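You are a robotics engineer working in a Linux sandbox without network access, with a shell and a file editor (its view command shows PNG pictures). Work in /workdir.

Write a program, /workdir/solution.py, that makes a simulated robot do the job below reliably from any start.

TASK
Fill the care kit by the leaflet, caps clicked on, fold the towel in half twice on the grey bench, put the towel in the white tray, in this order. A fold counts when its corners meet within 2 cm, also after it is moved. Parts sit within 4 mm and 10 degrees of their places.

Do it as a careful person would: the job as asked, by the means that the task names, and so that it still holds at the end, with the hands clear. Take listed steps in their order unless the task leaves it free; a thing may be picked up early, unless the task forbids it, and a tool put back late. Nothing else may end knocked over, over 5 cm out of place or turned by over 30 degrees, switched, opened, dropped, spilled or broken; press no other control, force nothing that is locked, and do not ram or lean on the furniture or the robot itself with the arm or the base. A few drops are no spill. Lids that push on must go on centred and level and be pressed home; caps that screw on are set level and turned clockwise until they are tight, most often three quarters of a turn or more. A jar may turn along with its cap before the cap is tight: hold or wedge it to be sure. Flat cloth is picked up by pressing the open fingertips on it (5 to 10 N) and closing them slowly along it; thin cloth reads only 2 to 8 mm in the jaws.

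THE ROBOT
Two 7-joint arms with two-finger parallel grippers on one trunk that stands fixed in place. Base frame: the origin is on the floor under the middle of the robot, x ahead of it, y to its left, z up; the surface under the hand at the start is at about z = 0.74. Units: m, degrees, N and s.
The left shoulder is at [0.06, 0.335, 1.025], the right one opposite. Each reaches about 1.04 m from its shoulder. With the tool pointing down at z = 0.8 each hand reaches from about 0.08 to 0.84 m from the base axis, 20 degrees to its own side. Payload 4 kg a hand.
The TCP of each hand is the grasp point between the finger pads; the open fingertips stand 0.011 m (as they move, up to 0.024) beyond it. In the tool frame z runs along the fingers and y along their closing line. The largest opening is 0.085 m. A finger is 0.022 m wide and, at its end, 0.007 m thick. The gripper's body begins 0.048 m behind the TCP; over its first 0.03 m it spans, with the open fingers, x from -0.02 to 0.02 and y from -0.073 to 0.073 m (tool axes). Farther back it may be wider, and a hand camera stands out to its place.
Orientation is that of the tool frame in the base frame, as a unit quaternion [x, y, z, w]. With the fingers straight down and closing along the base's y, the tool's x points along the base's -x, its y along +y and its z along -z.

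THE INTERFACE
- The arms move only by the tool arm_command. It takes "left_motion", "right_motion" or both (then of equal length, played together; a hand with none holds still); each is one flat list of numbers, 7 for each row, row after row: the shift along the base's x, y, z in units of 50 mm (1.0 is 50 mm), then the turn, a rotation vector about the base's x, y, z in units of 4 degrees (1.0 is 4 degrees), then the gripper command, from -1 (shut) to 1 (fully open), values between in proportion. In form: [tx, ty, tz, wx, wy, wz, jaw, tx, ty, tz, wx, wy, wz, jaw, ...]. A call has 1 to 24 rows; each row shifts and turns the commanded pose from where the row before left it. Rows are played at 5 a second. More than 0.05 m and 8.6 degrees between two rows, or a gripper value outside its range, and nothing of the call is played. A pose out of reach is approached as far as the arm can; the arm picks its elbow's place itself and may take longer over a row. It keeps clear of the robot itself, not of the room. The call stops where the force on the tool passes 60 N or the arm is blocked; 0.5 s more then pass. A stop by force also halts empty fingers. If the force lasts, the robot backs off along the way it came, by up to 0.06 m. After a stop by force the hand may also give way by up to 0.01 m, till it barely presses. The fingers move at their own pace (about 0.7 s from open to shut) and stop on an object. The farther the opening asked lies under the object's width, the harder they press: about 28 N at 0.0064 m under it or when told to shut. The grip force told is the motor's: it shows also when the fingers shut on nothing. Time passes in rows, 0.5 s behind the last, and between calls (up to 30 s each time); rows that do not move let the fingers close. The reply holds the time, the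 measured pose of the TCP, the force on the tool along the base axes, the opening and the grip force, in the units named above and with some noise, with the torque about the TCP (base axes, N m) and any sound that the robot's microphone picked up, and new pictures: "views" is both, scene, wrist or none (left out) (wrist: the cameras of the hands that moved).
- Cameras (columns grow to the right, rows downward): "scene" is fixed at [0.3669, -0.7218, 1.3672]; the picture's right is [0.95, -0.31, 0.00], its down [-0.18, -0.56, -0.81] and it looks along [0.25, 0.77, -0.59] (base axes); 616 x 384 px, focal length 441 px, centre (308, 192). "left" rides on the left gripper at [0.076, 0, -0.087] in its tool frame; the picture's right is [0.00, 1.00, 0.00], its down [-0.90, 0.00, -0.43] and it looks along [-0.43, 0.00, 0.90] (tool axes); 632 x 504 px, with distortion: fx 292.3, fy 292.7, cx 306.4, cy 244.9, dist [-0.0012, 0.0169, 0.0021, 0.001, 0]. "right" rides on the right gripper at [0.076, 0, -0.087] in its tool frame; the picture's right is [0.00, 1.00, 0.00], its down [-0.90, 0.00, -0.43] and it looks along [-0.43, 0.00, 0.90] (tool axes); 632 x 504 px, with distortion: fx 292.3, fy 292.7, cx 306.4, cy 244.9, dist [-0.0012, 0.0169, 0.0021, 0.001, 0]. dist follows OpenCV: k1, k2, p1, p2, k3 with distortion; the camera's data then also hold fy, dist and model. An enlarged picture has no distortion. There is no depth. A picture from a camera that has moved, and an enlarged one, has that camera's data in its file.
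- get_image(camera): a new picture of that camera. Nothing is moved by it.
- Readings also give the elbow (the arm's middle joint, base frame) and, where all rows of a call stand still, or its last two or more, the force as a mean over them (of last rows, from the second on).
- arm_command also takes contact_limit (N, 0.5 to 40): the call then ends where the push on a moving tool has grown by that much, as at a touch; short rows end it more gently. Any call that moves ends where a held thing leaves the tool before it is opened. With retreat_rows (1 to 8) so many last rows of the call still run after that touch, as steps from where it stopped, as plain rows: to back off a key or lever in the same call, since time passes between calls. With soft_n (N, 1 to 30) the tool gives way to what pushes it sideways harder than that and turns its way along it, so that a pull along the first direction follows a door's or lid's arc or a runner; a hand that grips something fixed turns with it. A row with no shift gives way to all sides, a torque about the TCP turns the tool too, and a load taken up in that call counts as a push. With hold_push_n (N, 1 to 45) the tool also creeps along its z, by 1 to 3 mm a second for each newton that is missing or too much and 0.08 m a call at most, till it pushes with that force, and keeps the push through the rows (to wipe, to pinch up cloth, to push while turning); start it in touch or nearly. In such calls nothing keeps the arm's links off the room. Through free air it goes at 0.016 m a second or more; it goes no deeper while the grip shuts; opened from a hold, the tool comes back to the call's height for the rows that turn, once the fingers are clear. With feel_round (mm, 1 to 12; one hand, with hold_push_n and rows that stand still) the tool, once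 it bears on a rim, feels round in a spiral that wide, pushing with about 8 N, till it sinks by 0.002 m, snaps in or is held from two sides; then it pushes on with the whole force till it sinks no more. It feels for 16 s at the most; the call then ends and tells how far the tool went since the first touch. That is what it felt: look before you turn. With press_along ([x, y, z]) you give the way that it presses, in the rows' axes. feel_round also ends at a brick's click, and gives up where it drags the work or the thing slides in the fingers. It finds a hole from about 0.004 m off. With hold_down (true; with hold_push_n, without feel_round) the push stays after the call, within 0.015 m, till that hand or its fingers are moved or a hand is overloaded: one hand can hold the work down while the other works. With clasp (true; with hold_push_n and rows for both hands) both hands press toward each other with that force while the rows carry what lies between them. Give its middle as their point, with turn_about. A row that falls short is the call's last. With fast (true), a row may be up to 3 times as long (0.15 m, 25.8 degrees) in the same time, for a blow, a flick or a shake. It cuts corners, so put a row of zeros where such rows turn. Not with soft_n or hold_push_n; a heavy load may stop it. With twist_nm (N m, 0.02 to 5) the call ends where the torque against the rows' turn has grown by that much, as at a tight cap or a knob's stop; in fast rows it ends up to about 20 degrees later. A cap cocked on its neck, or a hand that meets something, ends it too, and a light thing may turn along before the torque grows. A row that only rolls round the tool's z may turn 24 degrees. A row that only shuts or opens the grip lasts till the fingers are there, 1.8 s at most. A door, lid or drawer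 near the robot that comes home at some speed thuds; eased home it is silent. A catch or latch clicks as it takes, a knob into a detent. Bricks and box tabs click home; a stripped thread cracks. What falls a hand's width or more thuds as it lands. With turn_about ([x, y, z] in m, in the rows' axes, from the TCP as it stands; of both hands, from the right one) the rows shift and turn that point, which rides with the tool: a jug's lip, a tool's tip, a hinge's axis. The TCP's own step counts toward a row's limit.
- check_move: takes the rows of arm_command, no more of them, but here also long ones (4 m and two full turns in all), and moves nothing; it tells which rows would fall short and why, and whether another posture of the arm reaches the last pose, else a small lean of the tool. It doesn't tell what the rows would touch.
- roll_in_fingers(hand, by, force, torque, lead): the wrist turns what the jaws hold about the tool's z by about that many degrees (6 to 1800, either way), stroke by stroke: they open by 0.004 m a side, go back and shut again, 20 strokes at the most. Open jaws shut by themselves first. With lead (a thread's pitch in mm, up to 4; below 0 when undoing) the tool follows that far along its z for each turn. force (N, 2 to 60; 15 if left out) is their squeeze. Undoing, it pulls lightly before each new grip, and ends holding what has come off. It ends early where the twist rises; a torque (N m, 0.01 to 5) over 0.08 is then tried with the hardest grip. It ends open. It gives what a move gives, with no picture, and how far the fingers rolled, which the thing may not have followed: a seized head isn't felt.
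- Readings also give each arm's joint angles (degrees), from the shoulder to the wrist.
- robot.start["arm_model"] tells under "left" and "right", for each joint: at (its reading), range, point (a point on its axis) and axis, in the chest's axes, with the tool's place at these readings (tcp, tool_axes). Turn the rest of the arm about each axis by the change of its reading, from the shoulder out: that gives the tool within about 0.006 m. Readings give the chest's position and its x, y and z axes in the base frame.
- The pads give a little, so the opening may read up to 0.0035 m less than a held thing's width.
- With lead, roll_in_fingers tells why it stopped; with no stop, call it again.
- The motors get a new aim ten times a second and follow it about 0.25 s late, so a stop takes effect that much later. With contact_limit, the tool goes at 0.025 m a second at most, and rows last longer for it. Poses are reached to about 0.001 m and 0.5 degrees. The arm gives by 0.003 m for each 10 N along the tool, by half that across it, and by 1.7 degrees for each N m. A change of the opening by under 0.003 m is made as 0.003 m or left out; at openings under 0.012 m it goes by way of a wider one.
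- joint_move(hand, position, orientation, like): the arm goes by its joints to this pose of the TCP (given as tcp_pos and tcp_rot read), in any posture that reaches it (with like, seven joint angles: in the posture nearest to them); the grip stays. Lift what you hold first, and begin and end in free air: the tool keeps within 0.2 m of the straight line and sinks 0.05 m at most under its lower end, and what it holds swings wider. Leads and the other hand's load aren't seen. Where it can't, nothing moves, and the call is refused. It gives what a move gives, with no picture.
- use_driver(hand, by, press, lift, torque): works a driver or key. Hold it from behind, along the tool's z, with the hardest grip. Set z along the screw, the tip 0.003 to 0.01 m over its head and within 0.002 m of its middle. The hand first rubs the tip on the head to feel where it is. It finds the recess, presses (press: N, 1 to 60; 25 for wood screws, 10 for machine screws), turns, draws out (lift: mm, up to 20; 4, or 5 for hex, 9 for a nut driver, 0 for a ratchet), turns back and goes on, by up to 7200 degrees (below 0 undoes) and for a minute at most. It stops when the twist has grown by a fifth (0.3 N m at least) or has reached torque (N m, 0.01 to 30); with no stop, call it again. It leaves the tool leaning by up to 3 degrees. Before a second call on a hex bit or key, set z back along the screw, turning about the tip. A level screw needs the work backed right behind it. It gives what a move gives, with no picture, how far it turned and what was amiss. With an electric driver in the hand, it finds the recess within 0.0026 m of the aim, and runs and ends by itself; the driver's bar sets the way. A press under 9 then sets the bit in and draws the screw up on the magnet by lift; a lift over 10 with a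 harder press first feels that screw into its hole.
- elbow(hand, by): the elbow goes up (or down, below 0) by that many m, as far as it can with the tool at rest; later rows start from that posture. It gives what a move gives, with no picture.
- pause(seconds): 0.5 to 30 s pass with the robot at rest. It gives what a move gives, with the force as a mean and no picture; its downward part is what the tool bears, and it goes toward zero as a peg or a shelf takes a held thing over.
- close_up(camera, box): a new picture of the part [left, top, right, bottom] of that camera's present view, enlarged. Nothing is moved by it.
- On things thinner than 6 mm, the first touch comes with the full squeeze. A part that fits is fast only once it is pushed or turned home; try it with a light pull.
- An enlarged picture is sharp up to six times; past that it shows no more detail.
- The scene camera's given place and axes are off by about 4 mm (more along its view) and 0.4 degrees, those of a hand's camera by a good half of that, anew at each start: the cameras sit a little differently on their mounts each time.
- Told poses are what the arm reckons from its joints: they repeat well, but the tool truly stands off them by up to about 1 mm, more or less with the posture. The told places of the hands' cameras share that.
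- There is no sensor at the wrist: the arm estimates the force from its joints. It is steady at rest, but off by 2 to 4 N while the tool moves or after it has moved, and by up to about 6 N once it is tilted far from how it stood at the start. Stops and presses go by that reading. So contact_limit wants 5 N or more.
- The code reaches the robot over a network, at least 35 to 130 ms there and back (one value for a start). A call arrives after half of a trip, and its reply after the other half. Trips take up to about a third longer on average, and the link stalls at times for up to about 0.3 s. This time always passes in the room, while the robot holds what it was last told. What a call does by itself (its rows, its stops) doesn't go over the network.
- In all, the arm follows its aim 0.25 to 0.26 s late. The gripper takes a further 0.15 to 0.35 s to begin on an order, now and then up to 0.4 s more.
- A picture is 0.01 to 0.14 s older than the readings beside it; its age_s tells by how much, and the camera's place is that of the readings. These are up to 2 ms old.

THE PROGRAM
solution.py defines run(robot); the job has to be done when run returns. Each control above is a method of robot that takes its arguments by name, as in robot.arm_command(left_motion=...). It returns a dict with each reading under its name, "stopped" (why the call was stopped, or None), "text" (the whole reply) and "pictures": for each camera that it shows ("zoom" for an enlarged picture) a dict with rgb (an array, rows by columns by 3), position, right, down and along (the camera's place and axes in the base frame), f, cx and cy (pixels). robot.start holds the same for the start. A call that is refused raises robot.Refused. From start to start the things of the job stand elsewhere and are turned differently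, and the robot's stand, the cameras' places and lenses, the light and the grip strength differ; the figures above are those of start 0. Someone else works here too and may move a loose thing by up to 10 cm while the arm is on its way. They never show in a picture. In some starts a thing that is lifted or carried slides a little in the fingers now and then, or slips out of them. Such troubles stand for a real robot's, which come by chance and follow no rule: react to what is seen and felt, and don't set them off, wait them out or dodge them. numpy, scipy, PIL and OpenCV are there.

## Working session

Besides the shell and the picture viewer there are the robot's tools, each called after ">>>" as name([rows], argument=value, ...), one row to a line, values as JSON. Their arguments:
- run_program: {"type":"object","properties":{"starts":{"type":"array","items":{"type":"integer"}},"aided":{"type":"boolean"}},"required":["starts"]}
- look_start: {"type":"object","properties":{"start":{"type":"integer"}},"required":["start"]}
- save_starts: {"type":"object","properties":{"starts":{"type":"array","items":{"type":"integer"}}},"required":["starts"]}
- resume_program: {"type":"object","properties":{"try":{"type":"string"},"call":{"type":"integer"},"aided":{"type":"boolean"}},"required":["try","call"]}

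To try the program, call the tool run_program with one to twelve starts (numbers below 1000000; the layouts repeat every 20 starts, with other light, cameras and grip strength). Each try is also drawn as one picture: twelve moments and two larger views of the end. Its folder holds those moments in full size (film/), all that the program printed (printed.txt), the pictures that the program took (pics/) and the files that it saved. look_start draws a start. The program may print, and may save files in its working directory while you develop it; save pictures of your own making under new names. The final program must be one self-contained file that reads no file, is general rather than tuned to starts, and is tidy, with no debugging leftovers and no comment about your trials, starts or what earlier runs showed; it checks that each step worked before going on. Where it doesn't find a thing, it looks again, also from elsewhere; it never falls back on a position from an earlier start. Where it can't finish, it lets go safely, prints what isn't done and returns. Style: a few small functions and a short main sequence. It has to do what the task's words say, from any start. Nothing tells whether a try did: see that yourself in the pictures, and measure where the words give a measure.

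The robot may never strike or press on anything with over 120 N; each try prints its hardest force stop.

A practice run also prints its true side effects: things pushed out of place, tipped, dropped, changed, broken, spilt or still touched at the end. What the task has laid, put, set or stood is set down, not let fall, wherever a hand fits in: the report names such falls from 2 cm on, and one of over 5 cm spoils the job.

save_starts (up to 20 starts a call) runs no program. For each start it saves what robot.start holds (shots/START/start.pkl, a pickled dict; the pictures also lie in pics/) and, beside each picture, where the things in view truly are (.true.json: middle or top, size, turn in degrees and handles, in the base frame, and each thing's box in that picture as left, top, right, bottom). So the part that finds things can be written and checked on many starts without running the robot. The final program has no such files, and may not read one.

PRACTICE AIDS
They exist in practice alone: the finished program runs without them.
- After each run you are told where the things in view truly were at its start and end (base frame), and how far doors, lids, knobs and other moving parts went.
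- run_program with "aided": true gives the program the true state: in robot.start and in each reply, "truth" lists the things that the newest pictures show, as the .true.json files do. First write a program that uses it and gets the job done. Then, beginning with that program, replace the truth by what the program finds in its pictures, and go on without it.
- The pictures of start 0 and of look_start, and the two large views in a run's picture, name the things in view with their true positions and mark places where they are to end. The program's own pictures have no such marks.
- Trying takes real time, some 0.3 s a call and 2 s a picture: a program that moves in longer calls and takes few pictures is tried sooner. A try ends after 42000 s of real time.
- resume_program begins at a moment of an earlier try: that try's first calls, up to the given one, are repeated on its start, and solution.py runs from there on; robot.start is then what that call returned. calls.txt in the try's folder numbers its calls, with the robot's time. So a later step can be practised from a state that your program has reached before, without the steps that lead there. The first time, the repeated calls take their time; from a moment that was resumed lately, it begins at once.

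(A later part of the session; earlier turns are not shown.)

>>> run_program(starts=[60,68,63,71,61,70,73,66,62,65,87,79], aided=true)

```text
start 60: the program ran to its end; ended at 506 s after 260 calls; force stops 0; side effects: none; picture: runs/047_start60/film.png
truly, at the start (base frame, m): white tray middle [0.571, -0.221, 0.751], turned 165.0 degrees; lens mist bottle middle [0.512, -0.21, 0.781], turned 165.0 degrees; black dust blower middle [0.622, -0.237, 0.79], turned 165.0 degrees; anti-fog dropper middle [0.643, -0.181, 0.774], turned 165.0 degrees; seal grease pot middle [0.585, -0.165, 0.761], turned 165.0 degrees; purple lens brush middle [0.527, -0.15, 0.773], turned 165.0 degrees; yellow swab tube middle [0.563, -0.223, 0.775], turned 165.0 degrees; blue mist cap middle [0.663, -0.128, 0.756], turned 165.0 degrees; green dropper cap middle [0.534, -0.094, 0.754], turned 165.0 degrees; orange grease lid middle [0.618, -0.116, 0.749], turned 165.0 degrees; purple brush cap middle [0.573, -0.104, 0.757], turned 165.0 degrees; towel middle [0.605, 0.153, 0.766], its own corners [[0.695, 0.094, 0.742], [0.683, 0.203, 0.741], [0.529, 0.181, 0.741], [0.552, 0.093, 0.741]], 29% lying open; grey bench top [0.748, -0.236, 0.74], turned 90.0 degrees; white tray top [0.585, -0.168, 0.744], turned 165.0 degrees; care kit leaflet middle [0.873, -0.117, 0.873], turned -89.0 degrees
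truly, at the end (base frame, m): white tray middle [0.571, -0.221, 0.751], turned 165.0 degrees; lens mist bottle middle [0.601, -0.356, 0.783], turned 165.0 degrees; black dust blower middle [0.539, -0.342, 0.792], turned 165.0 degrees; anti-fog dropper middle [0.477, -0.324, 0.776], turned 164.0 degrees; seal grease pot middle [0.616, -0.305, 0.763], turned 165.0 degrees; purple lens brush middle [0.555, -0.286, 0.775], turned 165.0 degrees; yellow swab tube middle [0.49, -0.273, 0.777], turned 165.0 degrees; blue mist cap middle [0.601, -0.356, 0.812], turned 166.0 degrees; green dropper cap middle [0.477, -0.324, 0.8], turned 165.0 degrees; orange grease lid middle [0.616, -0.305, 0.78], turned 163.0 degrees; purple brush cap middle [0.555, -0.286, 0.795], turned 161.0 degrees; towel middle [0.636, -0.207, 0.77], its own corners [[0.65, -0.3, 0.804], [0.532, -0.103, 0.749], [0.606, -0.267, 0.745], [0.65, -0.1, 0.745]], 27% lying open; grey bench top [0.748, -0.236, 0.74], turned 90.0 degrees; white tray top [0.585, -0.168, 0.744], turned 165.0 degrees; care kit leaflet middle [0.873, -0.117, 0.873], turned -89.0 degrees

start 68: the program ran to its end; ended at 504 s after 256 calls; force stops 0; side effects: none; picture: runs/047_start68/film.png
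truly, at the start (base frame, m): white tray middle [0.346, -0.428, 0.751], turned -10.0 degrees; lens mist bottle middle [0.406, -0.434, 0.781], turned -10.0 degrees; black dust blower middle [0.293, -0.417, 0.79], turned -10.0 degrees; anti-fog dropper middle [0.277, -0.475, 0.774], turned -10.0 degrees; seal grease pot middle [0.336, -0.485, 0.761], turned -10.0 degrees; purple lens brush middle [0.395, -0.495, 0.773], turned -10.0 degrees; yellow swab tube middle [0.353, -0.425, 0.775], turned -10.0 degrees; blue mist cap middle [0.261, -0.529, 0.756], turned -10.0 degrees; green dropper cap middle [0.393, -0.552, 0.754], turned -10.0 degrees; orange grease lid middle [0.307, -0.537, 0.749], turned -10.0 degrees; purple brush cap middle [0.354, -0.545, 0.757], turned -10.0 degrees; towel middle [0.402, 0.022, 0.769], its own corners [[0.505, -0.006, 0.744], [0.477, 0.084, 0.741], [0.321, 0.02, 0.742], [0.375, -0.054, 0.741]], 29% lying open; grey bench top [0.598, -0.336, 0.74], turned 90.0 degrees; white tray top [0.336, -0.482, 0.744], turned -10.0 degrees; care kit leaflet middle [0.722, -0.206, 0.873], turned -85.0 degrees; teal t-shirt middle [0.607, -0.856, 0.772], its own corners (two of the hem, then the upper outer ends) [[0.593, -0.771, 0.742], [0.611, -0.848, 0.741], [0.509, -0.904, 0.741], [0.681, -0.799, 0.741]], the middle of its top edge [0.579, -0.946, 0.742], 21% lying open
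truly, at the end (base frame, m): white tray middle [0.346, -0.428, 0.751], turned -10.0 degrees; lens mist bottle middle [0.304, -0.294, 0.783], turned -9.0 degrees; black dust blower middle [0.368, -0.307, 0.792], turned -10.0 degrees; anti-fog dropper middle [0.431, -0.316, 0.776], turned -10.0 degrees; seal grease pot middle [0.294, -0.347, 0.763], turned -10.0 degrees; purple lens brush middle [0.359, -0.361, 0.775], turned -9.0 degrees; yellow swab tube middle [0.42, -0.37, 0.777], turned -10.0 degrees; blue mist cap middle [0.304, -0.294, 0.812], turned -10.0 degrees; green dropper cap middle [0.431, -0.316, 0.8], turned -10.0 degrees; orange grease lid middle [0.294, -0.347, 0.78], turned -11.0 degrees; purple brush cap middle [0.359, -0.361, 0.795], turned -10.0 degrees; towel middle [0.303, -0.463, 0.762], its own corners [[0.175, -0.487, 0.689], [0.37, -0.555, 0.751], [0.39, -0.548, 0.749], [0.366, -0.529, 0.745]], 30% lying open; grey bench top [0.598, -0.336, 0.74], turned 90.0 degrees; white tray top [0.336, -0.482, 0.744], turned -10.0 degrees; teal t-shirt middle [0.607, -0.856, 0.772], its own corners (two of the hem, then the upper outer ends) [[0.593, -0.771, 0.742], [0.611, -0.848, 0.741], [0.509, -0.904, 0.741], [0.681, -0.799, 0.741]], the middle of its top edge [0.579, -0.946, 0.742], 21% lying open

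start 63: the program ran to its end; ended at 477 s after 253 calls; force stops 0; side effects: none; picture: runs/047_start63/film.png
truly, at the start (base frame, m): white tray middle [0.532, -0.418, 0.751], turned -14.0 degrees; lens mist bottle middle [0.591, -0.428, 0.781], turned -14.0 degrees; black dust blower middle [0.48, -0.403, 0.79], turned -14.0 degrees; anti-fog dropper middle [0.46, -0.46, 0.774], turned -14.0 degrees; seal grease pot middle [0.518, -0.474, 0.761], turned -14.0 degrees; purple lens brush middle [0.577, -0.488, 0.773], turned -14.0 degrees; yellow swab tube middle [0.54, -0.416, 0.775], turned -14.0 degrees; blue mist cap middle [0.441, -0.513, 0.756], turned -14.0 degrees; green dropper cap middle [0.571, -0.545, 0.754], turned -14.0 degrees; orange grease lid middle [0.487, -0.524, 0.749], turned -14.0 degrees; purple brush cap middle [0.532, -0.535, 0.757], turned -14.0 degrees; towel middle [0.608, 0.063, 0.767], its own corners [[0.701, 0.018, 0.741], [0.673, 0.116, 0.741], [0.528, 0.081, 0.741], [0.565, -0.004, 0.741]], 29% lying open; grey bench top [0.748, -0.336, 0.74], turned 90.0 degrees; white tray top [0.519, -0.471, 0.744], turned -14.0 degrees
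truly, at the end (base frame, m): white tray middle [0.532, -0.418, 0.751], turned -14.0 degrees; lens mist bottle middle [0.501, -0.281, 0.783], turned -14.0 degrees; black dust blower middle [0.563, -0.298, 0.792], turned -14.0 degrees; anti-fog dropper middle [0.623, -0.313, 0.776], turned -13.0 degrees; seal grease pot middle [0.487, -0.333, 0.763], turned -14.0 degrees; purple lens brush middle [0.548, -0.351, 0.775], turned -14.0 degrees; yellow swab tube middle [0.611, -0.364, 0.777], turned -14.0 degrees; blue mist cap middle [0.501, -0.281, 0.812], turned -14.0 degrees; green dropper cap middle [0.623, -0.313, 0.8], turned -13.0 degrees; orange grease lid middle [0.487, -0.333, 0.78], turned -14.0 degrees; purple brush cap middle [0.548, -0.351, 0.795], turned -14.0 degrees; towel middle [0.538, -0.47, 0.763], its own corners [[0.522, -0.403, 0.749], [0.433, -0.502, 0.762], [0.435, -0.519, 0.747], [0.457, -0.509, 0.745]], 25% lying open; grey bench top [0.748, -0.336, 0.74], turned 90.0 degrees; white tray top [0.519, -0.471, 0.744], turned -14.0 degrees; teal t-shirt middle [0.758, -0.856, 0.772], its own corners (two of the hem, then the upper outer ends) [[0.743, -0.77, 0.742], [0.762, -0.847, 0.741], [0.659, -0.904, 0.741], [0.832, -0.799, 0.741]], the middle of its top edge [0.73, -0.945, 0.742], 21% lying open

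start 71: the program ran to its end; ended at 396 s after 188 calls; force stops 0; side effects: none; picture: runs/047_start71/film.png
truly, at the start (base frame, m): white tray middle [0.417, -0.382, 0.751], turned 165.0 degrees; lens mist bottle middle [0.358, -0.371, 0.781], turned 165.0 degrees; black dust blower middle [0.469, -0.398, 0.79], turned 165.0 degrees; anti-fog dropper middle [0.49, -0.342, 0.774], turned 165.0 degrees; seal grease pot middle [0.432, -0.326, 0.761], turned 165.0 degrees; purple lens brush middle [0.374, -0.311, 0.773], turned 165.0 degrees; yellow swab tube middle [0.409, -0.384, 0.775], turned 165.0 degrees; blue mist cap middle [0.51, -0.289, 0.756], turned 165.0 degrees; green dropper cap middle [0.381, -0.255, 0.754], turned 165.0 degrees; orange grease lid middle [0.465, -0.277, 0.749], turned 165.0 degrees; purple brush cap middle [0.42, -0.265, 0.757], turned 165.0 degrees; towel middle [0.366, 0.024, 0.766], its own corners [[0.445, -0.044, 0.741], [0.458, 0.054, 0.741], [0.29, 0.058, 0.741], [0.308, -0.03, 0.741]], 28% lying open; grey bench top [0.598, -0.386, 0.74], turned 90.0 degrees; white tray top [0.431, -0.329, 0.744], turned 165.0 degrees; care kit leaflet middle [0.726, -0.322, 0.873], turned -86.0 degrees
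truly, at the end (base frame, m): white tray middle [0.417, -0.382, 0.751], turned 165.0 degrees; lens mist bottle middle [0.447, -0.518, 0.783], turned 164.0 degrees; black dust blower middle [0.386, -0.502, 0.792], turned 165.0 degrees; anti-fog dropper middle [0.323, -0.486, 0.776], turned 164.0 degrees; seal grease pot middle [0.462, -0.467, 0.763], turned 165.0 degrees; purple lens brush middle [0.4, -0.449, 0.775], turned -178.0 degrees; yellow swab tube middle [0.337, -0.434, 0.777], turned 165.0 degrees; blue mist cap middle [0.447, -0.518, 0.812], turned 165.0 degrees; green dropper cap middle [0.323, -0.486, 0.8], turned 165.0 degrees; orange grease lid middle [0.462, -0.467, 0.78], turned 165.0 degrees; purple brush cap middle [0.4, -0.449, 0.795], turned 165.0 degrees; towel middle [0.461, 0.131, 0.75], its own corners [[0.49, 0.017, 0.772], [0.317, 0.22, 0.741], [0.503, 0.254, 0.744], [0.448, 0.012, 0.744]], 46% lying open; grey bench top [0.598, -0.386, 0.74], turned 90.0 degrees; white tray top [0.431, -0.329, 0.744], turned 165.0 degrees; care kit leaflet middle [0.726, -0.322, 0.873], turned -86.0 degrees; blue camera parts tray middle [0.643, -0.05, 0.472], turned -90.0 degrees

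start 61: the program ran to its end; ended at 186 s after 79 calls; force stops 0; side effects: none; picture: runs/047_start61/film.png
truly, at the start (base frame, m): white tray middle [0.536, -0.372, 0.751], turned 1.0 degrees; lens mist bottle middle [0.596, -0.367, 0.781], turned 1.0 degrees; black dust blower middle [0.482, -0.37, 0.79], turned 1.0 degrees; anti-fog dropper middle [0.477, -0.43, 0.774], turned 1.0 degrees; seal grease pot middle [0.537, -0.43, 0.761], turned 1.0 degrees; purple lens brush middle [0.597, -0.429, 0.773], turned 1.0 degrees; yellow swab tube middle [0.543, -0.368, 0.775], turned 1.0 degrees; blue mist cap middle [0.471, -0.486, 0.756], turned 1.0 degrees; green dropper cap middle [0.605, -0.485, 0.754], turned 1.0 degrees; orange grease lid middle [0.518, -0.486, 0.749], turned 1.0 degrees; purple brush cap middle [0.565, -0.486, 0.757], turned 1.0 degrees; towel middle [0.494, 0.056, 0.768], its own corners [[0.596, 0.022, 0.742], [0.56, 0.118, 0.741], [0.413, 0.06, 0.742], [0.461, -0.016, 0.741]], 29% lying open; grey bench top [0.648, -0.286, 0.74], turned 90.0 degrees; white tray top [0.537, -0.427, 0.744], turned 1.0 degrees; teal t-shirt middle [0.658, -0.806, 0.772], its own corners (two of the hem, then the upper outer ends) [[0.643, -0.72, 0.742], [0.661, -0.797, 0.741], [0.559, -0.854, 0.741], [0.732, -0.749, 0.741]], the middle of its top edge [0.63, -0.896, 0.742], 21% lying open; care kit leaflet middle [0.772, -0.202, 0.873], turned -91.0 degrees
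truly, at the end (base frame, m): white tray middle [0.536, -0.372, 0.751], turned 1.0 degrees; lens mist bottle middle [0.47, -0.249, 0.783], turned 2.0 degrees; black dust blower middle [0.535, -0.247, 0.792], turned 0.0 degrees; anti-fog dropper middle [0.599, -0.246, 0.776], turned 0.0 degrees; seal grease pot middle [0.537, -0.43, 0.761], turned 1.0 degrees; purple lens brush middle [0.536, -0.303, 0.775], turned 0.0 degrees; yellow swab tube middle [0.6, -0.3, 0.777], turned 0.0 degrees; blue mist cap middle [0.471, -0.486, 0.756], turned 1.0 degrees; green dropper cap middle [0.605, -0.485, 0.754], turned 1.0 degrees; orange grease lid middle [0.518, -0.486, 0.749], turned 1.0 degrees; purple brush cap middle [0.565, -0.485, 0.757], turned 1.0 degrees; towel middle [0.494, 0.056, 0.768], its own corners [[0.596, 0.022, 0.742], [0.56, 0.118, 0.741], [0.413, 0.06, 0.742], [0.461, -0.016, 0.741]], 29% lying open; grey bench top [0.648, -0.286, 0.74], turned 90.0 degrees; white tray top [0.537, -0.427, 0.744], turned 1.0 degrees; care kit leaflet middle [0.772, -0.202, 0.873], turned -91.0 degrees

start 70: the program ran to its end; ended at 469 s after 242 calls; force stops 0; side effects: none; picture: runs/047_start70/film.png
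truly, at the start (base frame, m): white tray middle [0.36, -0.478, 0.751], turned 17.0 degrees; lens mist bottle middle [0.416, -0.457, 0.781], turned 17.0 degrees; black dust blower middle [0.308, -0.492, 0.79], turned 17.0 degrees; anti-fog dropper middle [0.32, -0.551, 0.774], turned 17.0 degrees; seal grease pot middle [0.377, -0.533, 0.761], turned 17.0 degrees; purple lens brush middle [0.434, -0.516, 0.773], turned 17.0 degrees; yellow swab tube middle [0.366, -0.472, 0.775], turned 17.0 degrees; blue mist cap middle [0.33, -0.606, 0.756], turned 17.0 degrees; green dropper cap middle [0.458, -0.567, 0.754], turned 17.0 degrees; orange grease lid middle [0.375, -0.593, 0.749], turned 17.0 degrees; purple brush cap middle [0.42, -0.579, 0.757], turned 17.0 degrees; towel middle [0.396, -0.045, 0.769], its own corners [[0.502, -0.066, 0.744], [0.443, 0.029, 0.741], [0.315, -0.055, 0.741], [0.375, -0.122, 0.741]], 28% lying open; grey bench top [0.598, -0.386, 0.74], turned 90.0 degrees; white tray top [0.376, -0.531, 0.744], turned 17.0 degrees; care kit leaflet middle [0.721, -0.254, 0.873], turned -98.0 degrees; teal t-shirt middle [0.607, -0.906, 0.772], its own corners (two of the hem, then the upper outer ends) [[0.593, -0.821, 0.742], [0.611, -0.898, 0.741], [0.509, -0.954, 0.741], [0.681, -0.849, 0.741]], the middle of its top edge [0.579, -0.996, 0.742], 21% lying open
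truly, at the end (base frame, m): white tray middle [0.36, -0.478, 0.751], turned 17.0 degrees; lens mist bottle middle [0.262, -0.379, 0.783], turned 17.0 degrees; black dust blower middle [0.325, -0.36, 0.792], turned 17.0 degrees; anti-fog dropper middle [0.385, -0.341, 0.776], turned 17.0 degrees; seal grease pot middle [0.278, -0.43, 0.763], turned 17.0 degrees; purple lens brush middle [0.341, -0.412, 0.775], turned 15.0 degrees; yellow swab tube middle [0.402, -0.392, 0.777], turned 17.0 degrees; blue mist cap middle [0.262, -0.379, 0.812], turned 17.0 degrees; green dropper cap middle [0.385, -0.341, 0.8], turned 17.0 degrees; orange grease lid middle [0.278, -0.43, 0.78], turned 17.0 degrees; purple brush cap middle [0.341, -0.412, 0.795], turned 17.0 degrees; towel middle [0.507, 0.028, 0.749], its own corners [[0.342, -0.044, 0.741], [0.53, -0.071, 0.753], [0.537, 0.092, 0.771], [0.454, 0.081, 0.741]], 42% lying open; grey bench top [0.598, -0.386, 0.74], turned 90.0 degrees; white tray top [0.376, -0.531, 0.744], turned 17.0 degrees; care kit leaflet middle [0.721, -0.254, 0.873], turned -98.0 degrees

start 73: the program ran to its end; ended at 520 s after 252 calls; force stops 0; side effects: none; picture: runs/047_start73/film.png
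truly, at the start (base frame, m): white tray middle [0.503, -0.4, 0.751], turned -90.0 degrees; lens mist bottle middle [0.507, -0.46, 0.781], turned -90.0 degrees; black dust blower middle [0.505, -0.346, 0.79], turned -90.0 degrees; anti-fog dropper middle [0.445, -0.34, 0.774], turned -90.0 degrees; seal grease pot middle [0.445, -0.4, 0.761], turned -90.0 degrees; purple lens brush middle [0.445, -0.46, 0.773], turned -90.0 degrees; yellow swab tube middle [0.507, -0.407, 0.775], turned -90.0 degrees; blue mist cap middle [0.389, -0.334, 0.756], turned -90.0 degrees; green dropper cap middle [0.389, -0.468, 0.754], turned -90.0 degrees; orange grease lid middle [0.389, -0.381, 0.749], turned -90.0 degrees; purple brush cap middle [0.389, -0.428, 0.757], turned -90.0 degrees; towel middle [0.531, 0.025, 0.768], its own corners [[0.625, -0.023, 0.744], [0.596, 0.074, 0.741], [0.448, 0.035, 0.741], [0.487, -0.046, 0.741]], 29% lying open; grey bench top [0.698, -0.336, 0.74], turned 90.0 degrees; white tray top [0.448, -0.4, 0.744], turned -90.0 degrees
truly, at the end (base frame, m): white tray middle [0.503, -0.4, 0.751], turned -90.0 degrees; lens mist bottle middle [0.628, -0.335, 0.783], turned -90.0 degrees; black dust blower middle [0.627, -0.4, 0.792], turned -90.0 degrees; anti-fog dropper middle [0.627, -0.464, 0.776], turned -90.0 degrees; seal grease pot middle [0.574, -0.335, 0.763], turned -89.0 degrees; purple lens brush middle [0.572, -0.399, 0.775], turned -78.0 degrees; yellow swab tube middle [0.573, -0.464, 0.777], turned -90.0 degrees; blue mist cap middle [0.628, -0.335, 0.812], turned -90.0 degrees; green dropper cap middle [0.627, -0.464, 0.8], turned -98.0 degrees; orange grease lid middle [0.574, -0.335, 0.78], turned -91.0 degrees; purple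 brush cap middle [0.572, -0.399, 0.795], turned -91.0 degrees; towel middle [0.572, 0.068, 0.748], its own corners [[0.453, 0.209, 0.749], [0.485, -0.034, 0.75], [0.522, 0.029, 0.753], [0.609, 0.204, 0.742]], 52% lying open; grey bench top [0.698, -0.336, 0.74], turned 90.0 degrees; white tray top [0.448, -0.4, 0.744], turned -90.0 degrees; care kit leaflet middle [0.825, -0.217, 0.873], turned -85.0 degrees

start 66: the program ran to its end; ended at 434 s after 213 calls; force stops 0; side effects: none; picture: runs/047_start66/film.png
truly, at the start (base frame, m): white tray middle [0.565, -0.218, 0.751], turned -14.0 degrees; lens mist bottle middle [0.624, -0.229, 0.781], turned -14.0 degrees; black dust blower middle [0.513, -0.203, 0.79], turned -14.0 degrees; anti-fog dropper middle [0.493, -0.259, 0.774], turned -14.0 degrees; seal grease pot middle [0.551, -0.274, 0.761], turned -14.0 degrees; purple lens brush middle [0.609, -0.289, 0.773], turned -14.0 degrees; yellow swab tube middle [0.573, -0.216, 0.775], turned -14.0 degrees; blue mist cap middle [0.473, -0.312, 0.756], turned -14.0 degrees; green dropper cap middle [0.603, -0.345, 0.754], turned -14.0 degrees; orange grease lid middle [0.519, -0.324, 0.749], turned -14.0 degrees; purple brush cap middle [0.564, -0.335, 0.757], turned -14.0 degrees; towel middle [0.511, 0.222, 0.769], its own corners [[0.609, 0.171, 0.744], [0.582, 0.27, 0.741], [0.433, 0.236, 0.742], [0.469, 0.169, 0.741]], 29% lying open; grey bench top [0.748, -0.186, 0.74], turned 90.0 degrees; white tray top [0.552, -0.271, 0.744], turned -14.0 degrees; care kit leaflet middle [0.868, -0.064, 0.873], turned -91.0 degrees
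truly, at the end (base frame, m): white tray middle [0.561, -0.225, 0.751], turned -16.0 degrees; lens mist bottle middle [0.534, -0.087, 0.783], turned -15.0 degrees; black dust blower middle [0.595, -0.104, 0.792], turned -15.0 degrees; anti-fog dropper middle [0.657, -0.122, 0.776], turned -15.0 degrees; seal grease pot middle [0.517, -0.139, 0.763], turned -17.0 degrees; purple lens brush middle [0.58, -0.158, 0.775], turned -11.0 degrees; yellow swab tube middle [0.642, -0.173, 0.777], turned -15.0 degrees; blue mist cap middle [0.534, -0.087, 0.812], turned -15.0 degrees; green dropper cap middle [0.657, -0.122, 0.8], turned -15.0 degrees; orange grease lid middle [0.517, -0.139, 0.78], turned -16.0 degrees; purple brush cap middle [0.58, -0.158, 0.795], turned -15.0 degrees; towel middle [0.533, 0.326, 0.758], its own corners [[0.533, 0.236, 0.764], [0.399, 0.394, 0.741], [0.565, 0.406, 0.764], [0.546, 0.324, 0.76]], 30% lying open; grey bench top [0.748, -0.186, 0.74], turned 90.0 degrees; white tray top [0.546, -0.277, 0.744], turned -16.0 degrees

start 62: the program ran to its end; ended at 393 s after 195 calls; force stops 0; side effects: none; picture: runs/047_start62/film.png
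truly, at the start (base frame, m): white tray middle [0.555, -0.325, 0.751], turned 172.0 degrees; lens mist bottle middle [0.495, -0.321, 0.781], turned 172.0 degrees; black dust blower middle [0.608, -0.335, 0.79], turned 172.0 degrees; anti-fog dropper middle [0.622, -0.276, 0.774], turned 172.0 degrees; seal grease pot middle [0.563, -0.268, 0.761], turned 172.0 degrees; purple lens brush middle [0.503, -0.26, 0.773], turned 172.0 degrees; yellow swab tube middle [0.547, -0.328, 0.775], turned 172.0 degrees; blue mist cap middle [0.635, -0.221, 0.756], turned 172.0 degrees; green dropper cap middle [0.503, -0.203, 0.754], turned 172.0 degrees; orange grease lid middle [0.589, -0.215, 0.749], turned 172.0 degrees; purple brush cap middle [0.542, -0.209, 0.757], turned 172.0 degrees; towel middle [0.534, 0.06, 0.769], its own corners [[0.62, -0.006, 0.744], [0.615, 0.103, 0.741], [0.46, 0.092, 0.742], [0.479, 0.002, 0.741]], 28% lying open; grey bench top [0.698, -0.336, 0.74], turned 90.0 degrees; white tray top [0.562, -0.271, 0.744], turned 172.0 degrees; care kit leaflet middle [0.823, -0.236, 0.873], turned -90.0 degrees
truly, at the end (base frame, m): white tray middle [0.555, -0.325, 0.751], turned 172.0 degrees; lens mist bottle middle [0.602, -0.457, 0.783], turned 173.0 degrees; black dust blower middle [0.539, -0.448, 0.792], turned 173.0 degrees; anti-fog dropper middle [0.476, -0.44, 0.776], turned 173.0 degrees; seal grease pot middle [0.61, -0.403, 0.763], turned 174.0 degrees; purple lens brush middle [0.546, -0.394, 0.775], turned 173.0 degrees; yellow swab tube middle [0.482, -0.386, 0.777], turned 172.0 degrees; blue mist cap middle [0.602, -0.457, 0.812], turned 171.0 degrees; green dropper cap middle [0.476, -0.44, 0.8], turned -176.0 degrees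; orange grease lid middle [0.61, -0.403, 0.78], turned 170.0 degrees; purple brush cap middle [0.546, -0.394, 0.795], turned 172.0 degrees; towel middle [0.535, 0.078, 0.748], its own corners [[0.565, -0.041, 0.757], [0.437, 0.033, 0.741], [0.391, 0.191, 0.741], [0.601, 0.207, 0.741]], 57% lying open; grey bench top [0.698, -0.336, 0.74], turned 90.0 degrees; white tray top [0.562, -0.271, 0.744], turned 172.0 degrees; care kit leaflet middle [0.823, -0.236, 0.873], turned -90.0 degrees

start 65: the program ran to its end; ended at 405 s after 192 calls; force stops 0; side effects: none; picture: runs/047_start65/film.png
truly, at the start (base frame, m): white tray middle [0.418, -0.405, 0.751], turned 83.0 degrees; lens mist bottle middle [0.421, -0.345, 0.781], turned 83.0 degrees; black dust blower middle [0.41, -0.458, 0.79], turned 83.0 degrees; anti-fog dropper middle [0.469, -0.471, 0.774], turned 83.0 degrees; seal grease pot middle [0.476, -0.411, 0.761], turned 83.0 degrees; purple lens brush middle [0.483, -0.352, 0.773], turned 83.0 degrees; yellow swab tube middle [0.415, -0.397, 0.775], turned 83.0 degrees; blue mist cap middle [0.524, -0.483, 0.756], turned 83.0 degrees; green dropper cap middle [0.539, -0.35, 0.754], turned 83.0 degrees; orange grease lid middle [0.529, -0.437, 0.749], turned 83.0 degrees; purple brush cap middle [0.535, -0.39, 0.757], turned 83.0 degrees; towel middle [0.478, 0.033, 0.767], its own corners [[0.577, -0.004, 0.742], [0.542, 0.095, 0.741], [0.397, 0.036, 0.742], [0.442, -0.039, 0.741]], 28% lying open; grey bench top [0.598, -0.336, 0.74], turned 90.0 degrees; white tray top [0.473, -0.411, 0.744], turned 83.0 degrees; teal t-shirt middle [0.607, -0.856, 0.772], its own corners (two of the hem, then the upper outer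 ends) [[0.593, -0.771, 0.742], [0.611, -0.848, 0.741], [0.509, -0.904, 0.741], [0.681, -0.799, 0.741]], the middle of its top edge [0.579, -0.946, 0.742], 21% lying open; care kit leaflet middle [0.724, -0.221, 0.873], turned -96.0 degrees
truly, at the end (base frame, m): white tray middle [0.418, -0.405, 0.751], turned 83.0 degrees; lens mist bottle middle [0.287, -0.455, 0.783], turned 107.0 degrees; black dust blower middle [0.296, -0.389, 0.792], turned 84.0 degrees; anti-fog dropper middle [0.301, -0.328, 0.776], turned 84.0 degrees; seal grease pot middle [0.34, -0.459, 0.763], turned 84.0 degrees; purple lens brush middle [0.351, -0.397, 0.775], turned 91.0 degrees; yellow swab tube middle [0.355, -0.334, 0.777], turned 86.0 degrees; blue mist cap middle [0.287, -0.455, 0.812], turned 83.0 degrees; green dropper cap middle [0.301, -0.328, 0.8], turned 79.0 degrees; orange grease lid middle [0.34, -0.459, 0.78], turned 82.0 degrees; purple brush cap middle [0.351, -0.397, 0.795], turned 82.0 degrees; towel middle [0.464, 0.081, 0.744], its own corners [[0.333, 0.234, 0.748], [0.507, 0.212, 0.747], [0.521, 0.022, 0.744], [0.329, -0.005, 0.745]], 67% lying open; grey bench top [0.598, -0.336, 0.74], turned 90.0 degrees; white tray top [0.473, -0.411, 0.744], turned 83.0 degrees; care kit leaflet middle [0.724, -0.221, 0.873], turned -96.0 degrees

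start 87: the program ran to its end; ended at 362 s after 188 calls; force stops 0; side effects: none; picture: runs/047_start87/film.png
truly, at the start (base frame, m): white tray middle [0.628, -0.425, 0.751], turned 75.0 degrees; lens mist bottle middle [0.639, -0.366, 0.781], turned 75.0 degrees; black dust blower middle [0.613, -0.477, 0.79], turned 75.0 degrees; anti-fog dropper middle [0.669, -0.497, 0.774], turned 75.0 degrees; seal grease pot middle [0.684, -0.439, 0.761], turned 75.0 degrees; purple lens brush middle [0.699, -0.381, 0.773], turned 75.0 degrees; yellow swab tube middle [0.626, -0.417, 0.775], turned 75.0 degrees; blue mist cap middle [0.722, -0.517, 0.756], turned 75.0 degrees; green dropper cap middle [0.756, -0.388, 0.754], turned 75.0 degrees; orange grease lid middle [0.734, -0.472, 0.749], turned 75.0 degrees; purple brush cap middle [0.746, -0.426, 0.757], turned 75.0 degrees; towel middle [0.546, 0.017, 0.77], its own corners [[0.637, -0.041, 0.745], [0.622, 0.064, 0.741], [0.468, 0.04, 0.742], [0.494, -0.046, 0.741]], 28% lying open; grey bench top [0.798, -0.386, 0.74], turned 90.0 degrees; white tray top [0.681, -0.439, 0.744], turned 75.0 degrees
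truly, at the end (base frame, m): white tray middle [0.628, -0.425, 0.751], turned 75.0 degrees; yellow swab tube middle [0.577, -0.346, 0.777], turned 75.0 degrees; towel middle [0.591, 0.014, 0.744], its own corners [[0.665, 0.153, 0.754], [0.467, 0.14, 0.756], [0.468, 0.0, 0.741], [0.656, -0.03, 0.747]], 62% lying open; white tray top [0.682, -0.439, 0.744], turned 75.0 degrees; care kit leaflet middle [0.918, -0.25, 0.873], turned -90.0 degrees

start 79: the program ran to its end; ended at 365 s after 184 calls; force stops 0; side effects: none; picture: runs/047_start79/film.png
truly, at the start (base frame, m): white tray middle [0.488, -0.366, 0.751], turned -21.0 degrees; lens mist bottle middle [0.546, -0.383, 0.781], turned -21.0 degrees; black dust blower middle [0.438, -0.345, 0.79], turned -21.0 degrees; anti-fog dropper middle [0.411, -0.399, 0.774], turned -21.0 degrees; seal grease pot middle [0.467, -0.42, 0.761], turned -21.0 degrees; purple lens brush middle [0.524, -0.441, 0.773], turned -21.0 degrees; yellow swab tube middle [0.496, -0.365, 0.775], turned -21.0 degrees; blue mist cap middle [0.386, -0.449, 0.756], turned -21.0 degrees; green dropper cap middle [0.511, -0.497, 0.754], turned -21.0 degrees; orange grease lid middle [0.43, -0.466, 0.749], turned -21.0 degrees; purple brush cap middle [0.474, -0.482, 0.757], turned -21.0 degrees; towel middle [0.466, 0.15, 0.767], its own corners [[0.542, 0.08, 0.746], [0.562, 0.176, 0.741], [0.392, 0.19, 0.741], [0.406, 0.098, 0.741]], 29% lying open; grey bench top [0.648, -0.286, 0.74], turned 90.0 degrees; white tray top [0.469, -0.417, 0.744], turned -21.0 degrees; care kit leaflet middle [0.77, -0.181, 0.873], turned -95.0 degrees
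truly, at the end (base frame, m): white tray middle [0.488, -0.366, 0.751], turned -21.0 degrees; lens mist bottle middle [0.473, -0.228, 0.783], turned -21.0 degrees; black dust blower middle [0.532, -0.249, 0.792], turned -21.0 degrees; anti-fog dropper middle [0.593, -0.273, 0.776], turned -21.0 degrees; seal grease pot middle [0.454, -0.278, 0.763], turned -20.0 degrees; purple lens brush middle [0.514, -0.302, 0.775], turned -21.0 degrees; yellow swab tube middle [0.573, -0.323, 0.777], turned -21.0 degrees; blue mist cap middle [0.473, -0.228, 0.812], turned -21.0 degrees; green dropper cap middle [0.593, -0.273, 0.8], turned -18.0 degrees; orange grease lid middle [0.454, -0.278, 0.78], turned -20.0 degrees; purple brush cap middle [0.514, -0.302, 0.795], turned -21.0 degrees; towel middle [0.477, 0.175, 0.755], its own corners [[0.59, 0.182, 0.766], [0.537, 0.156, 0.741], [0.357, 0.215, 0.742], [0.389, 0.037, 0.741]], 42% lying open; grey bench top [0.648, -0.286, 0.74], turned 90.0 degrees; white tray top [0.469, -0.417, 0.744], turned -21.0 degrees; care kit leaflet middle [0.77, -0.181, 0.873], turned -95.0 degrees
```

```bash
cd /workdir && cat tl2.py pe.py && python3 pe.py 047
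```

```text
import sys,re,glob,ast,numpy as np
run=sys.argv[1]; pat=re.compile(sys.argv[2]); starts=sys.argv[3:]
for d in sorted(glob.glob(f'runs/{run}_start*')):
    if starts and d.split('start')[-1] not in starts: continue
    L=open(d+'/log.txt').read().split('\n'); print('==',d.split('_')[-1])
    on=False
    for i,l in enumerate(L):
        if l.startswith('KIT'): on=True
        if not on or not pat.search(l): continue
        m=re.match(r'(.*?)\s+t([\d.]+) real',l)
        if m:
            w=re.findall(r' w([\d.]+)',l); c=L[i+1].strip(); 
            try:
                c=ast.literal_eval(c[:c.index(']]')+2]); c=' '.join(f'{x},{y},{z}' for x,y,z in c)
            except Exception: c=''
            print(f' {m[1]} t{float(m[2]):.0f} w{w[0]}/{w[1]} {c}')
        else: print(' '+l.strip()[:170])
"""pair errors at the stages"""
import sys,glob,pickle,numpy as np,itertools
for d in sorted(glob.glob(f'runs/{sys.argv[1]}_start*')):
    out=[]; k=0
    for f in sorted(glob.glob(d+'/snap_*.pkl')):
        tag=f.split('_')[-1][:-4]
        if tag not in('off','landed','over','passed','laid','offered'): continue
        c=pickle.load(open(f,'rb'))['corners']*1000
        if tag=='landed': k=1
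        if tag=='over': k=2
        if k==1:
            i=np.argsort(c[:,1]); a=lambda p:(lambda q:(c[q[1]]-c[q[0]]).round().astype(int).tolist())(sorted(p,key=lambda j:c[j,2]))
            out.append(f"{tag} L{a(i[2:])} R{a(i[:2])}")
        elif k==2:
            m=max(np.linalg.norm(a-b) for a,b in itertools.combinations(c,2)); m2=max(np.linalg.norm((a-b)[:2]) for a,b in itertools.combinations(c,2))
            out.append(f"{tag} {m:.0f}/{m2:.0f}")
    print(d.split('_')[-1],' | '.join(out).replace(', ',','))
start60 landed L[22,-7,27] R[43,14,26] | off L[22,-2,9] R[39,5,2] | over 46/38 | off 38/38 | offered 307/75 | passed 337/111 | laid 228/226 | off 236/230
start61 
start62 
start63 landed L[-3,-3,25] R[19,3,18] | off L[-13,3,16] R[-17,6,7] | over 42/34 | off 28/21 | offered 48/48 | passed 292/112 | laid 131/129 | off 145/145
start65 
start66 
start68 landed L[19,-1,28] R[4,11,20] | off L[4,6,3] R[0,5,3] | over 22/16 | off 15/14 | offered 278/119 | passed 296/139 | laid 230/214 | off 231/223
start70 
start71 
start73 
start79 
start87 
```

```bash
cd /workdir && python3 tl2.py 047 'KIT|SPOILT|FAILED|REFUSED|look area|flank|off |span|quad|err' | cut -c1-170
```

```text
== start60
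 KIT done 238.8 {'v': 'B', 'passes': 0}
 look area 0.0240 t258 w85.3/85.3 695,94,2 683,203,1 529,181,1 552,93,1
 span 0.148
 look area 0.0668 t298 w84.3/85.3 699,136,2 631,273,4 393,324,1 434,37,1
 flank t323 w2.8/71.3 549,77,1 632,335,13 386,398,1 426,120,54
 flank t325 w2.8/71.3 549,77,1 632,335,13 386,398,1 426,120,54
 flank [3.0, -9.0, 20.0] 0.1
 flank err [0.0, -1.0, 1.0]
 right off [-26.0, 4.0, -21.0]
 left off [-25.0, -4.0, -19.0]
 span 0.252
 near err [[17.0, -4.0], [46.0, 18.0]]
 near err [[3.0, 1.0], [39.0, 18.0]]
 near err [[4.0, -4.0], [36.0, 16.0]]
 off t388 w18.0/17.7 415,92,2 395,382,1 417,380,10 454,97,4
 quad [[397.0, 379.0], [417.0, 94.0], [545.0, 410.0], [575.0, 108.0]] [164. 307.] 0.045
 stack err [-19.0, -0.0]
 stack err [-18.0, -1.0]
 off t438 w18.0/85.3 401,142,1 405,134,12 428,135,1 439,146,2
 off t506 w29.5/17.7 650,-300,64 532,-103,9 606,-267,5 650,-100,5
== start61
== start62
 KIT done 239.5 {'v': 'D', 'passes': 0}
 look area 0.0227 t259 w85.3/85.3 620,-6,4 615,103,1 460,92,2 479,2,1
 span 0.178
 look area 0.0651 t298 w83.5/83.3 619,6,14 639,151,1 366,222,3 425,-63,1
 SPOILT the towel is not in the fingers
 look area 0.0378 t321 w85.3/85.3 580,-7,1 651,137,1 382,204,1 566,105,27
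 span 0.158
 look area 0.0490 t361 w85.3/83.3 461,-37,8 634,-18,1 644,252,4 504,208,1
 span 0.142
 FAILED the towel could not be spread out
== start63
 KIT done 221.6 {'v': 'B', 'passes': 0}
 look area 0.0235 t241 w85.1/85.1 701,18,1 673,116,1 528,81,1 565,-4,1
 span 0.128
 look area 0.0608 t280 w83.6/84.0 643,5,16 625,138,1 411,224,2 438,-64,1
 flank t306 w1.9/71.1 577,27,12 621,195,1 387,292,2 446,14,51
 flank t307 w1.9/71.1 577,27,12 621,195,1 387,292,2 446,14,51
 flank [12.0, -11.0, 17.0] 0.0
 flank err [-1.0, -1.0, 1.0]
 right off [-25.0, 4.0, -20.0]
 left off [-25.0, -2.0, -19.0]
 span 0.249
 near err [[-24.0, 10.0], [-5.0, 7.0]]
 near err [[-13.0, -13.0], [-8.0, 0.0]]
 near err [[-21.0, -5.0], [10.0, 5.0]]
 off t371 w17.9/17.5 378,-23,8 440,255,1 427,258,17 395,-29,1
 quad [[427.0, 259.0], [378.0, -24.0], [566.0, 255.0], [526.0, -45.0]] [312. 155.] 0.0438
 stack err [-11.0, 7.0]
 stack err [-12.0, 7.0]
 off t410 w18.2/85.1 425,46,1 436,59,20 426,41,1 446,43,1
 off t477 w30.0/17.9 522,-403,9 433,-502,22 435,-519,7 457,-509,5
== start65
 KIT done 237.8 {'v': 'D', 'passes': 0}
 look area 0.0230 t258 w85.1/85.1 577,-4,2 542,95,1 397,36,2 442,-39,1
 span 0.182
 look area 0.0668 t298 w83.6/85.1 553,-10,6 574,156,1 288,207,1 319,-44,1
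 span 0.185
 look area 0.0623 t335 w83.6/83.2 295,10,15 339,187,12 523,237,10 522,-15,13
 span 0.185
 look area 0.0605 t373 w83.6/85.1 521,242,10 316,229,12 332,37,2 514,-3,27
 span 0.162
 FAILED the towel could not be spread out
== start66
 KIT done 279.0 {'v': 'C', 'passes': 0}
 look area 0.0237 t298 w85.2/85.2 609,171,4 582,270,1 433,236,2 469,169,1
 SPOILT stopped in row 5 (left hand): the held thing left the tool; the commanded pose is now the measured one
 look area 0.0237 t322 w85.2/85.2 579,311,1 577,266,1 431,237,1 468,167,1
 span 0.021
 look area 0.0370 t360 w83.3/82.8 642,270,2 638,194,1 376,237,1 524,127,1
 span 0.097
 look area 0.0588 t397 w85.2/85.2 416,47,5 433,333,1 596,315,24 576,186,2
 flank t425 w2.9/70.3 456,158,72 410,431,1 580,428,24 522,313,22
 flank t426 w2.9/70.3 456,158,72 410,431,1 580,428,24 522,313,22
 flank [26.0, -29.0, 37.0] 0.1
 flank err [-0.0, -1.0, 0.0]
 SPOILT no corner hangs from the left hand
== start68
 KIT done 223.4 {'v': 'B', 'passes': 0}
 look area 0.0225 t243 w85.1/85.1 505,-6,4 477,84,1 321,20,2 375,-54,1
 span 0.152
 look area 0.0574 t291 w83.8/85.1 543,-6,13 540,157,1 307,215,13 314,-35,6
 flank t318 w1.9/70.4 489,26,19 549,210,1 297,295,1 385,28,57
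 flank t319 w1.9/70.4 489,26,19 549,210,1 297,295,1 384,28,57
 flank [13.0, -12.0, 23.0] 0.2
 flank err [-0.0, -2.0, 1.0]
 right off [-29.0, -1.0, -19.0]
 left off [-17.0, -1.0, -32.0]
 span 0.243
 near err [[-3.0, -2.0], [-15.0, 8.0]]
 near err [[-7.0, -0.0], [-11.0, 5.0]]
 near err [[0.0, -2.0], [-12.0, 4.0]]
 off t390 w17.9/17.6 293,-24,4 329,267,1 333,273,4 293,-19,7
 quad [[331.0, 272.0], [292.0, -22.0], [469.0, 263.0], [436.0, -37.0]] [306. 157.] 0.044
 stack err [-3.0, 0.0]
 stack err [-3.0, -1.0]
 off t432 w18.2/85.1 328,27,3 325,41,7 323,28,5 327,32,3
 off t504 w30.4/17.9 175,-487,-51 370,-555,11 390,-548,9 366,-529,5
== start70
 KIT done 201.5 {'v': 'C', 'passes': 0}
 look area 0.0227 t221 w85.1/85.1 502,-66,4 443,29,1 315,-55,1 375,-122,1
 span 0.166
 look area 0.0651 t262 w84.0/84.7 568,-61,6 543,138,1 323,176,1 312,-60,2
 flank t287 w1.9/69.9 506,-68,1 528,147,1 316,200,1 357,-22,56
 flank t289 w1.9/69.9 506,-68,1 528,147,1 316,200,1 357,-21,56
 flank [6.0, -14.0, 22.0] 0.1
 flank err [-1.0, -1.0, 1.0]
 right off [-28.0, 2.0, -20.0]
 SPOILT the left hand missed the towel
 look area 0.0439 t339 w84.7/85.1 535,-36,1 517,179,1 300,213,1 510,12,2
 span 0.163
 look area 0.0408 t377 w85.1/84.7 454,-101,3 358,60,1 492,152,5 545,-113,5
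 span 0.154
 look area 0.0416 t413 w85.1/84.7 310,-26,1 489,-54,3 513,100,22 478,124,1
 SPOILT the towel is not in the fingers
 look area 0.0319 t435 w85.1/85.1 332,-53,1 476,32,18 428,147,29 424,130,1
 span 0.072
 FAILED the towel could not be spread out
== start71
 KIT done 229.0 {'v': 'B', 'passes': 0}
 look area 0.0235 t249 w85.1/85.1 445,-44,1 458,54,1 290,58,1 308,-30,1
 span 0.155
 look area 0.0544 t289 w85.1/85.1 545,-58,13 557,130,1 292,129,1 340,-93,1
 span 0.134
 look area 0.0573 t327 w85.1/83.2 326,-74,7 338,158,2 507,191,3 504,-57,3
 flank t352 w2.9/71.2 320,3,82 317,272,-15 502,255,4 405,18,41
 flank t354 w2.9/71.2 320,3,82 317,272,-15 502,255,4 405,18,41
 flank [-17.0, -5.0, 45.0] 0.0
 flank err [2.0, -1.0, -2.0]
 right off [-29.0, -2.0, -22.0]
 SPOILT the left hand missed the towel
== start73
 KIT done 244.4 {'v': 'C', 'passes': 0}
 look area 0.0243 t264 w85.3/85.3 625,-23,4 596,74,1 448,35,1 487,-46,1
 span 0.183
 look area 0.0654 t305 w85.3/84.1 625,32,3 636,265,11 392,212,2 408,-9,1
 flank t331 w10.7/69.6 522,19,1 627,244,11 375,225,3 419,26,55
 flank t332 w10.7/69.6 522,19,1 627,244,11 375,225,3 419,25,55
 flank [3.0, -14.0, 20.0] 0.1
 flank err [-1.0, -1.0, -0.0]
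 right off [-26.0, 7.0, -20.0]
 SPOILT the left hand missed the towel
 look area 0.0412 t382 w85.3/85.3 563,20,3 617,283,11 385,215,13 558,78,7
 span 0.042
 look area 0.0374 t424 w83.5/84.7 604,-11,17 402,31,1 356,91,7 577,87,1
 SPOILT stopped in row 5 (left hand): the held thing left the tool; the commanded pose is now the measured one
 look area 0.0189 t446 w85.3/85.3 569,-7,16 553,79,34 538,100,33 572,94,1
 span 0.113
 look area 0.0423 t487 w83.2/85.3 489,-84,8 677,58,10 650,69,28 412,57,1
 span 0.141
 FAILED the towel could not be spread out
== start79
 KIT done 222.8 {'v': 'D', 'passes': 0}
 look area 0.0232 t242 w85.1/85.1 542,80,6 562,176,1 392,190,1 406,98,1
 span 0.141
 look area 0.0669 t282 w84.8/83.5 620,85,5 596,215,1 364,312,2 362,21,1
 SPOILT the towel is not in the fingers
 look area 0.0372 t306 w85.1/85.1 597,48,1 600,213,1 359,298,1 512,152,18
 span 0.131
 look area 0.0602 t345 w83.5/85.1 646,38,10 590,221,1 364,213,2 360,30,1
 SPOILT stopped in row 5 (right hand): the held thing left the tool; the commanded pose is now the measured one
 FAILED the towel could not be spread out
== start87
 KIT done 215.1 {'v': 'D', 'passes': 0}
 look area 0.0228 t236 w85.1/84.9 637,-41,5 622,64,1 468,40,2 494,-46,1
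 span 0.166
 look area 0.0657 t274 w83.9/85.1 695,-57,14 705,127,1 426,147,1 472,-103,1
 SPOILT stopped in row 4 (right hand): the held thing left the tool; the commanded pose is now the measured one
 look area 0.0394 t295 w85.1/85.1 695,-53,13 697,133,1 612,130,41 473,-26,1
 span 0.107
 look area 0.0379 t330 w82.8/85.1 503,-14,19 503,108,37 598,166,25 662,-53,1
 span 0.134
 FAILED the towel could not be spread out
```

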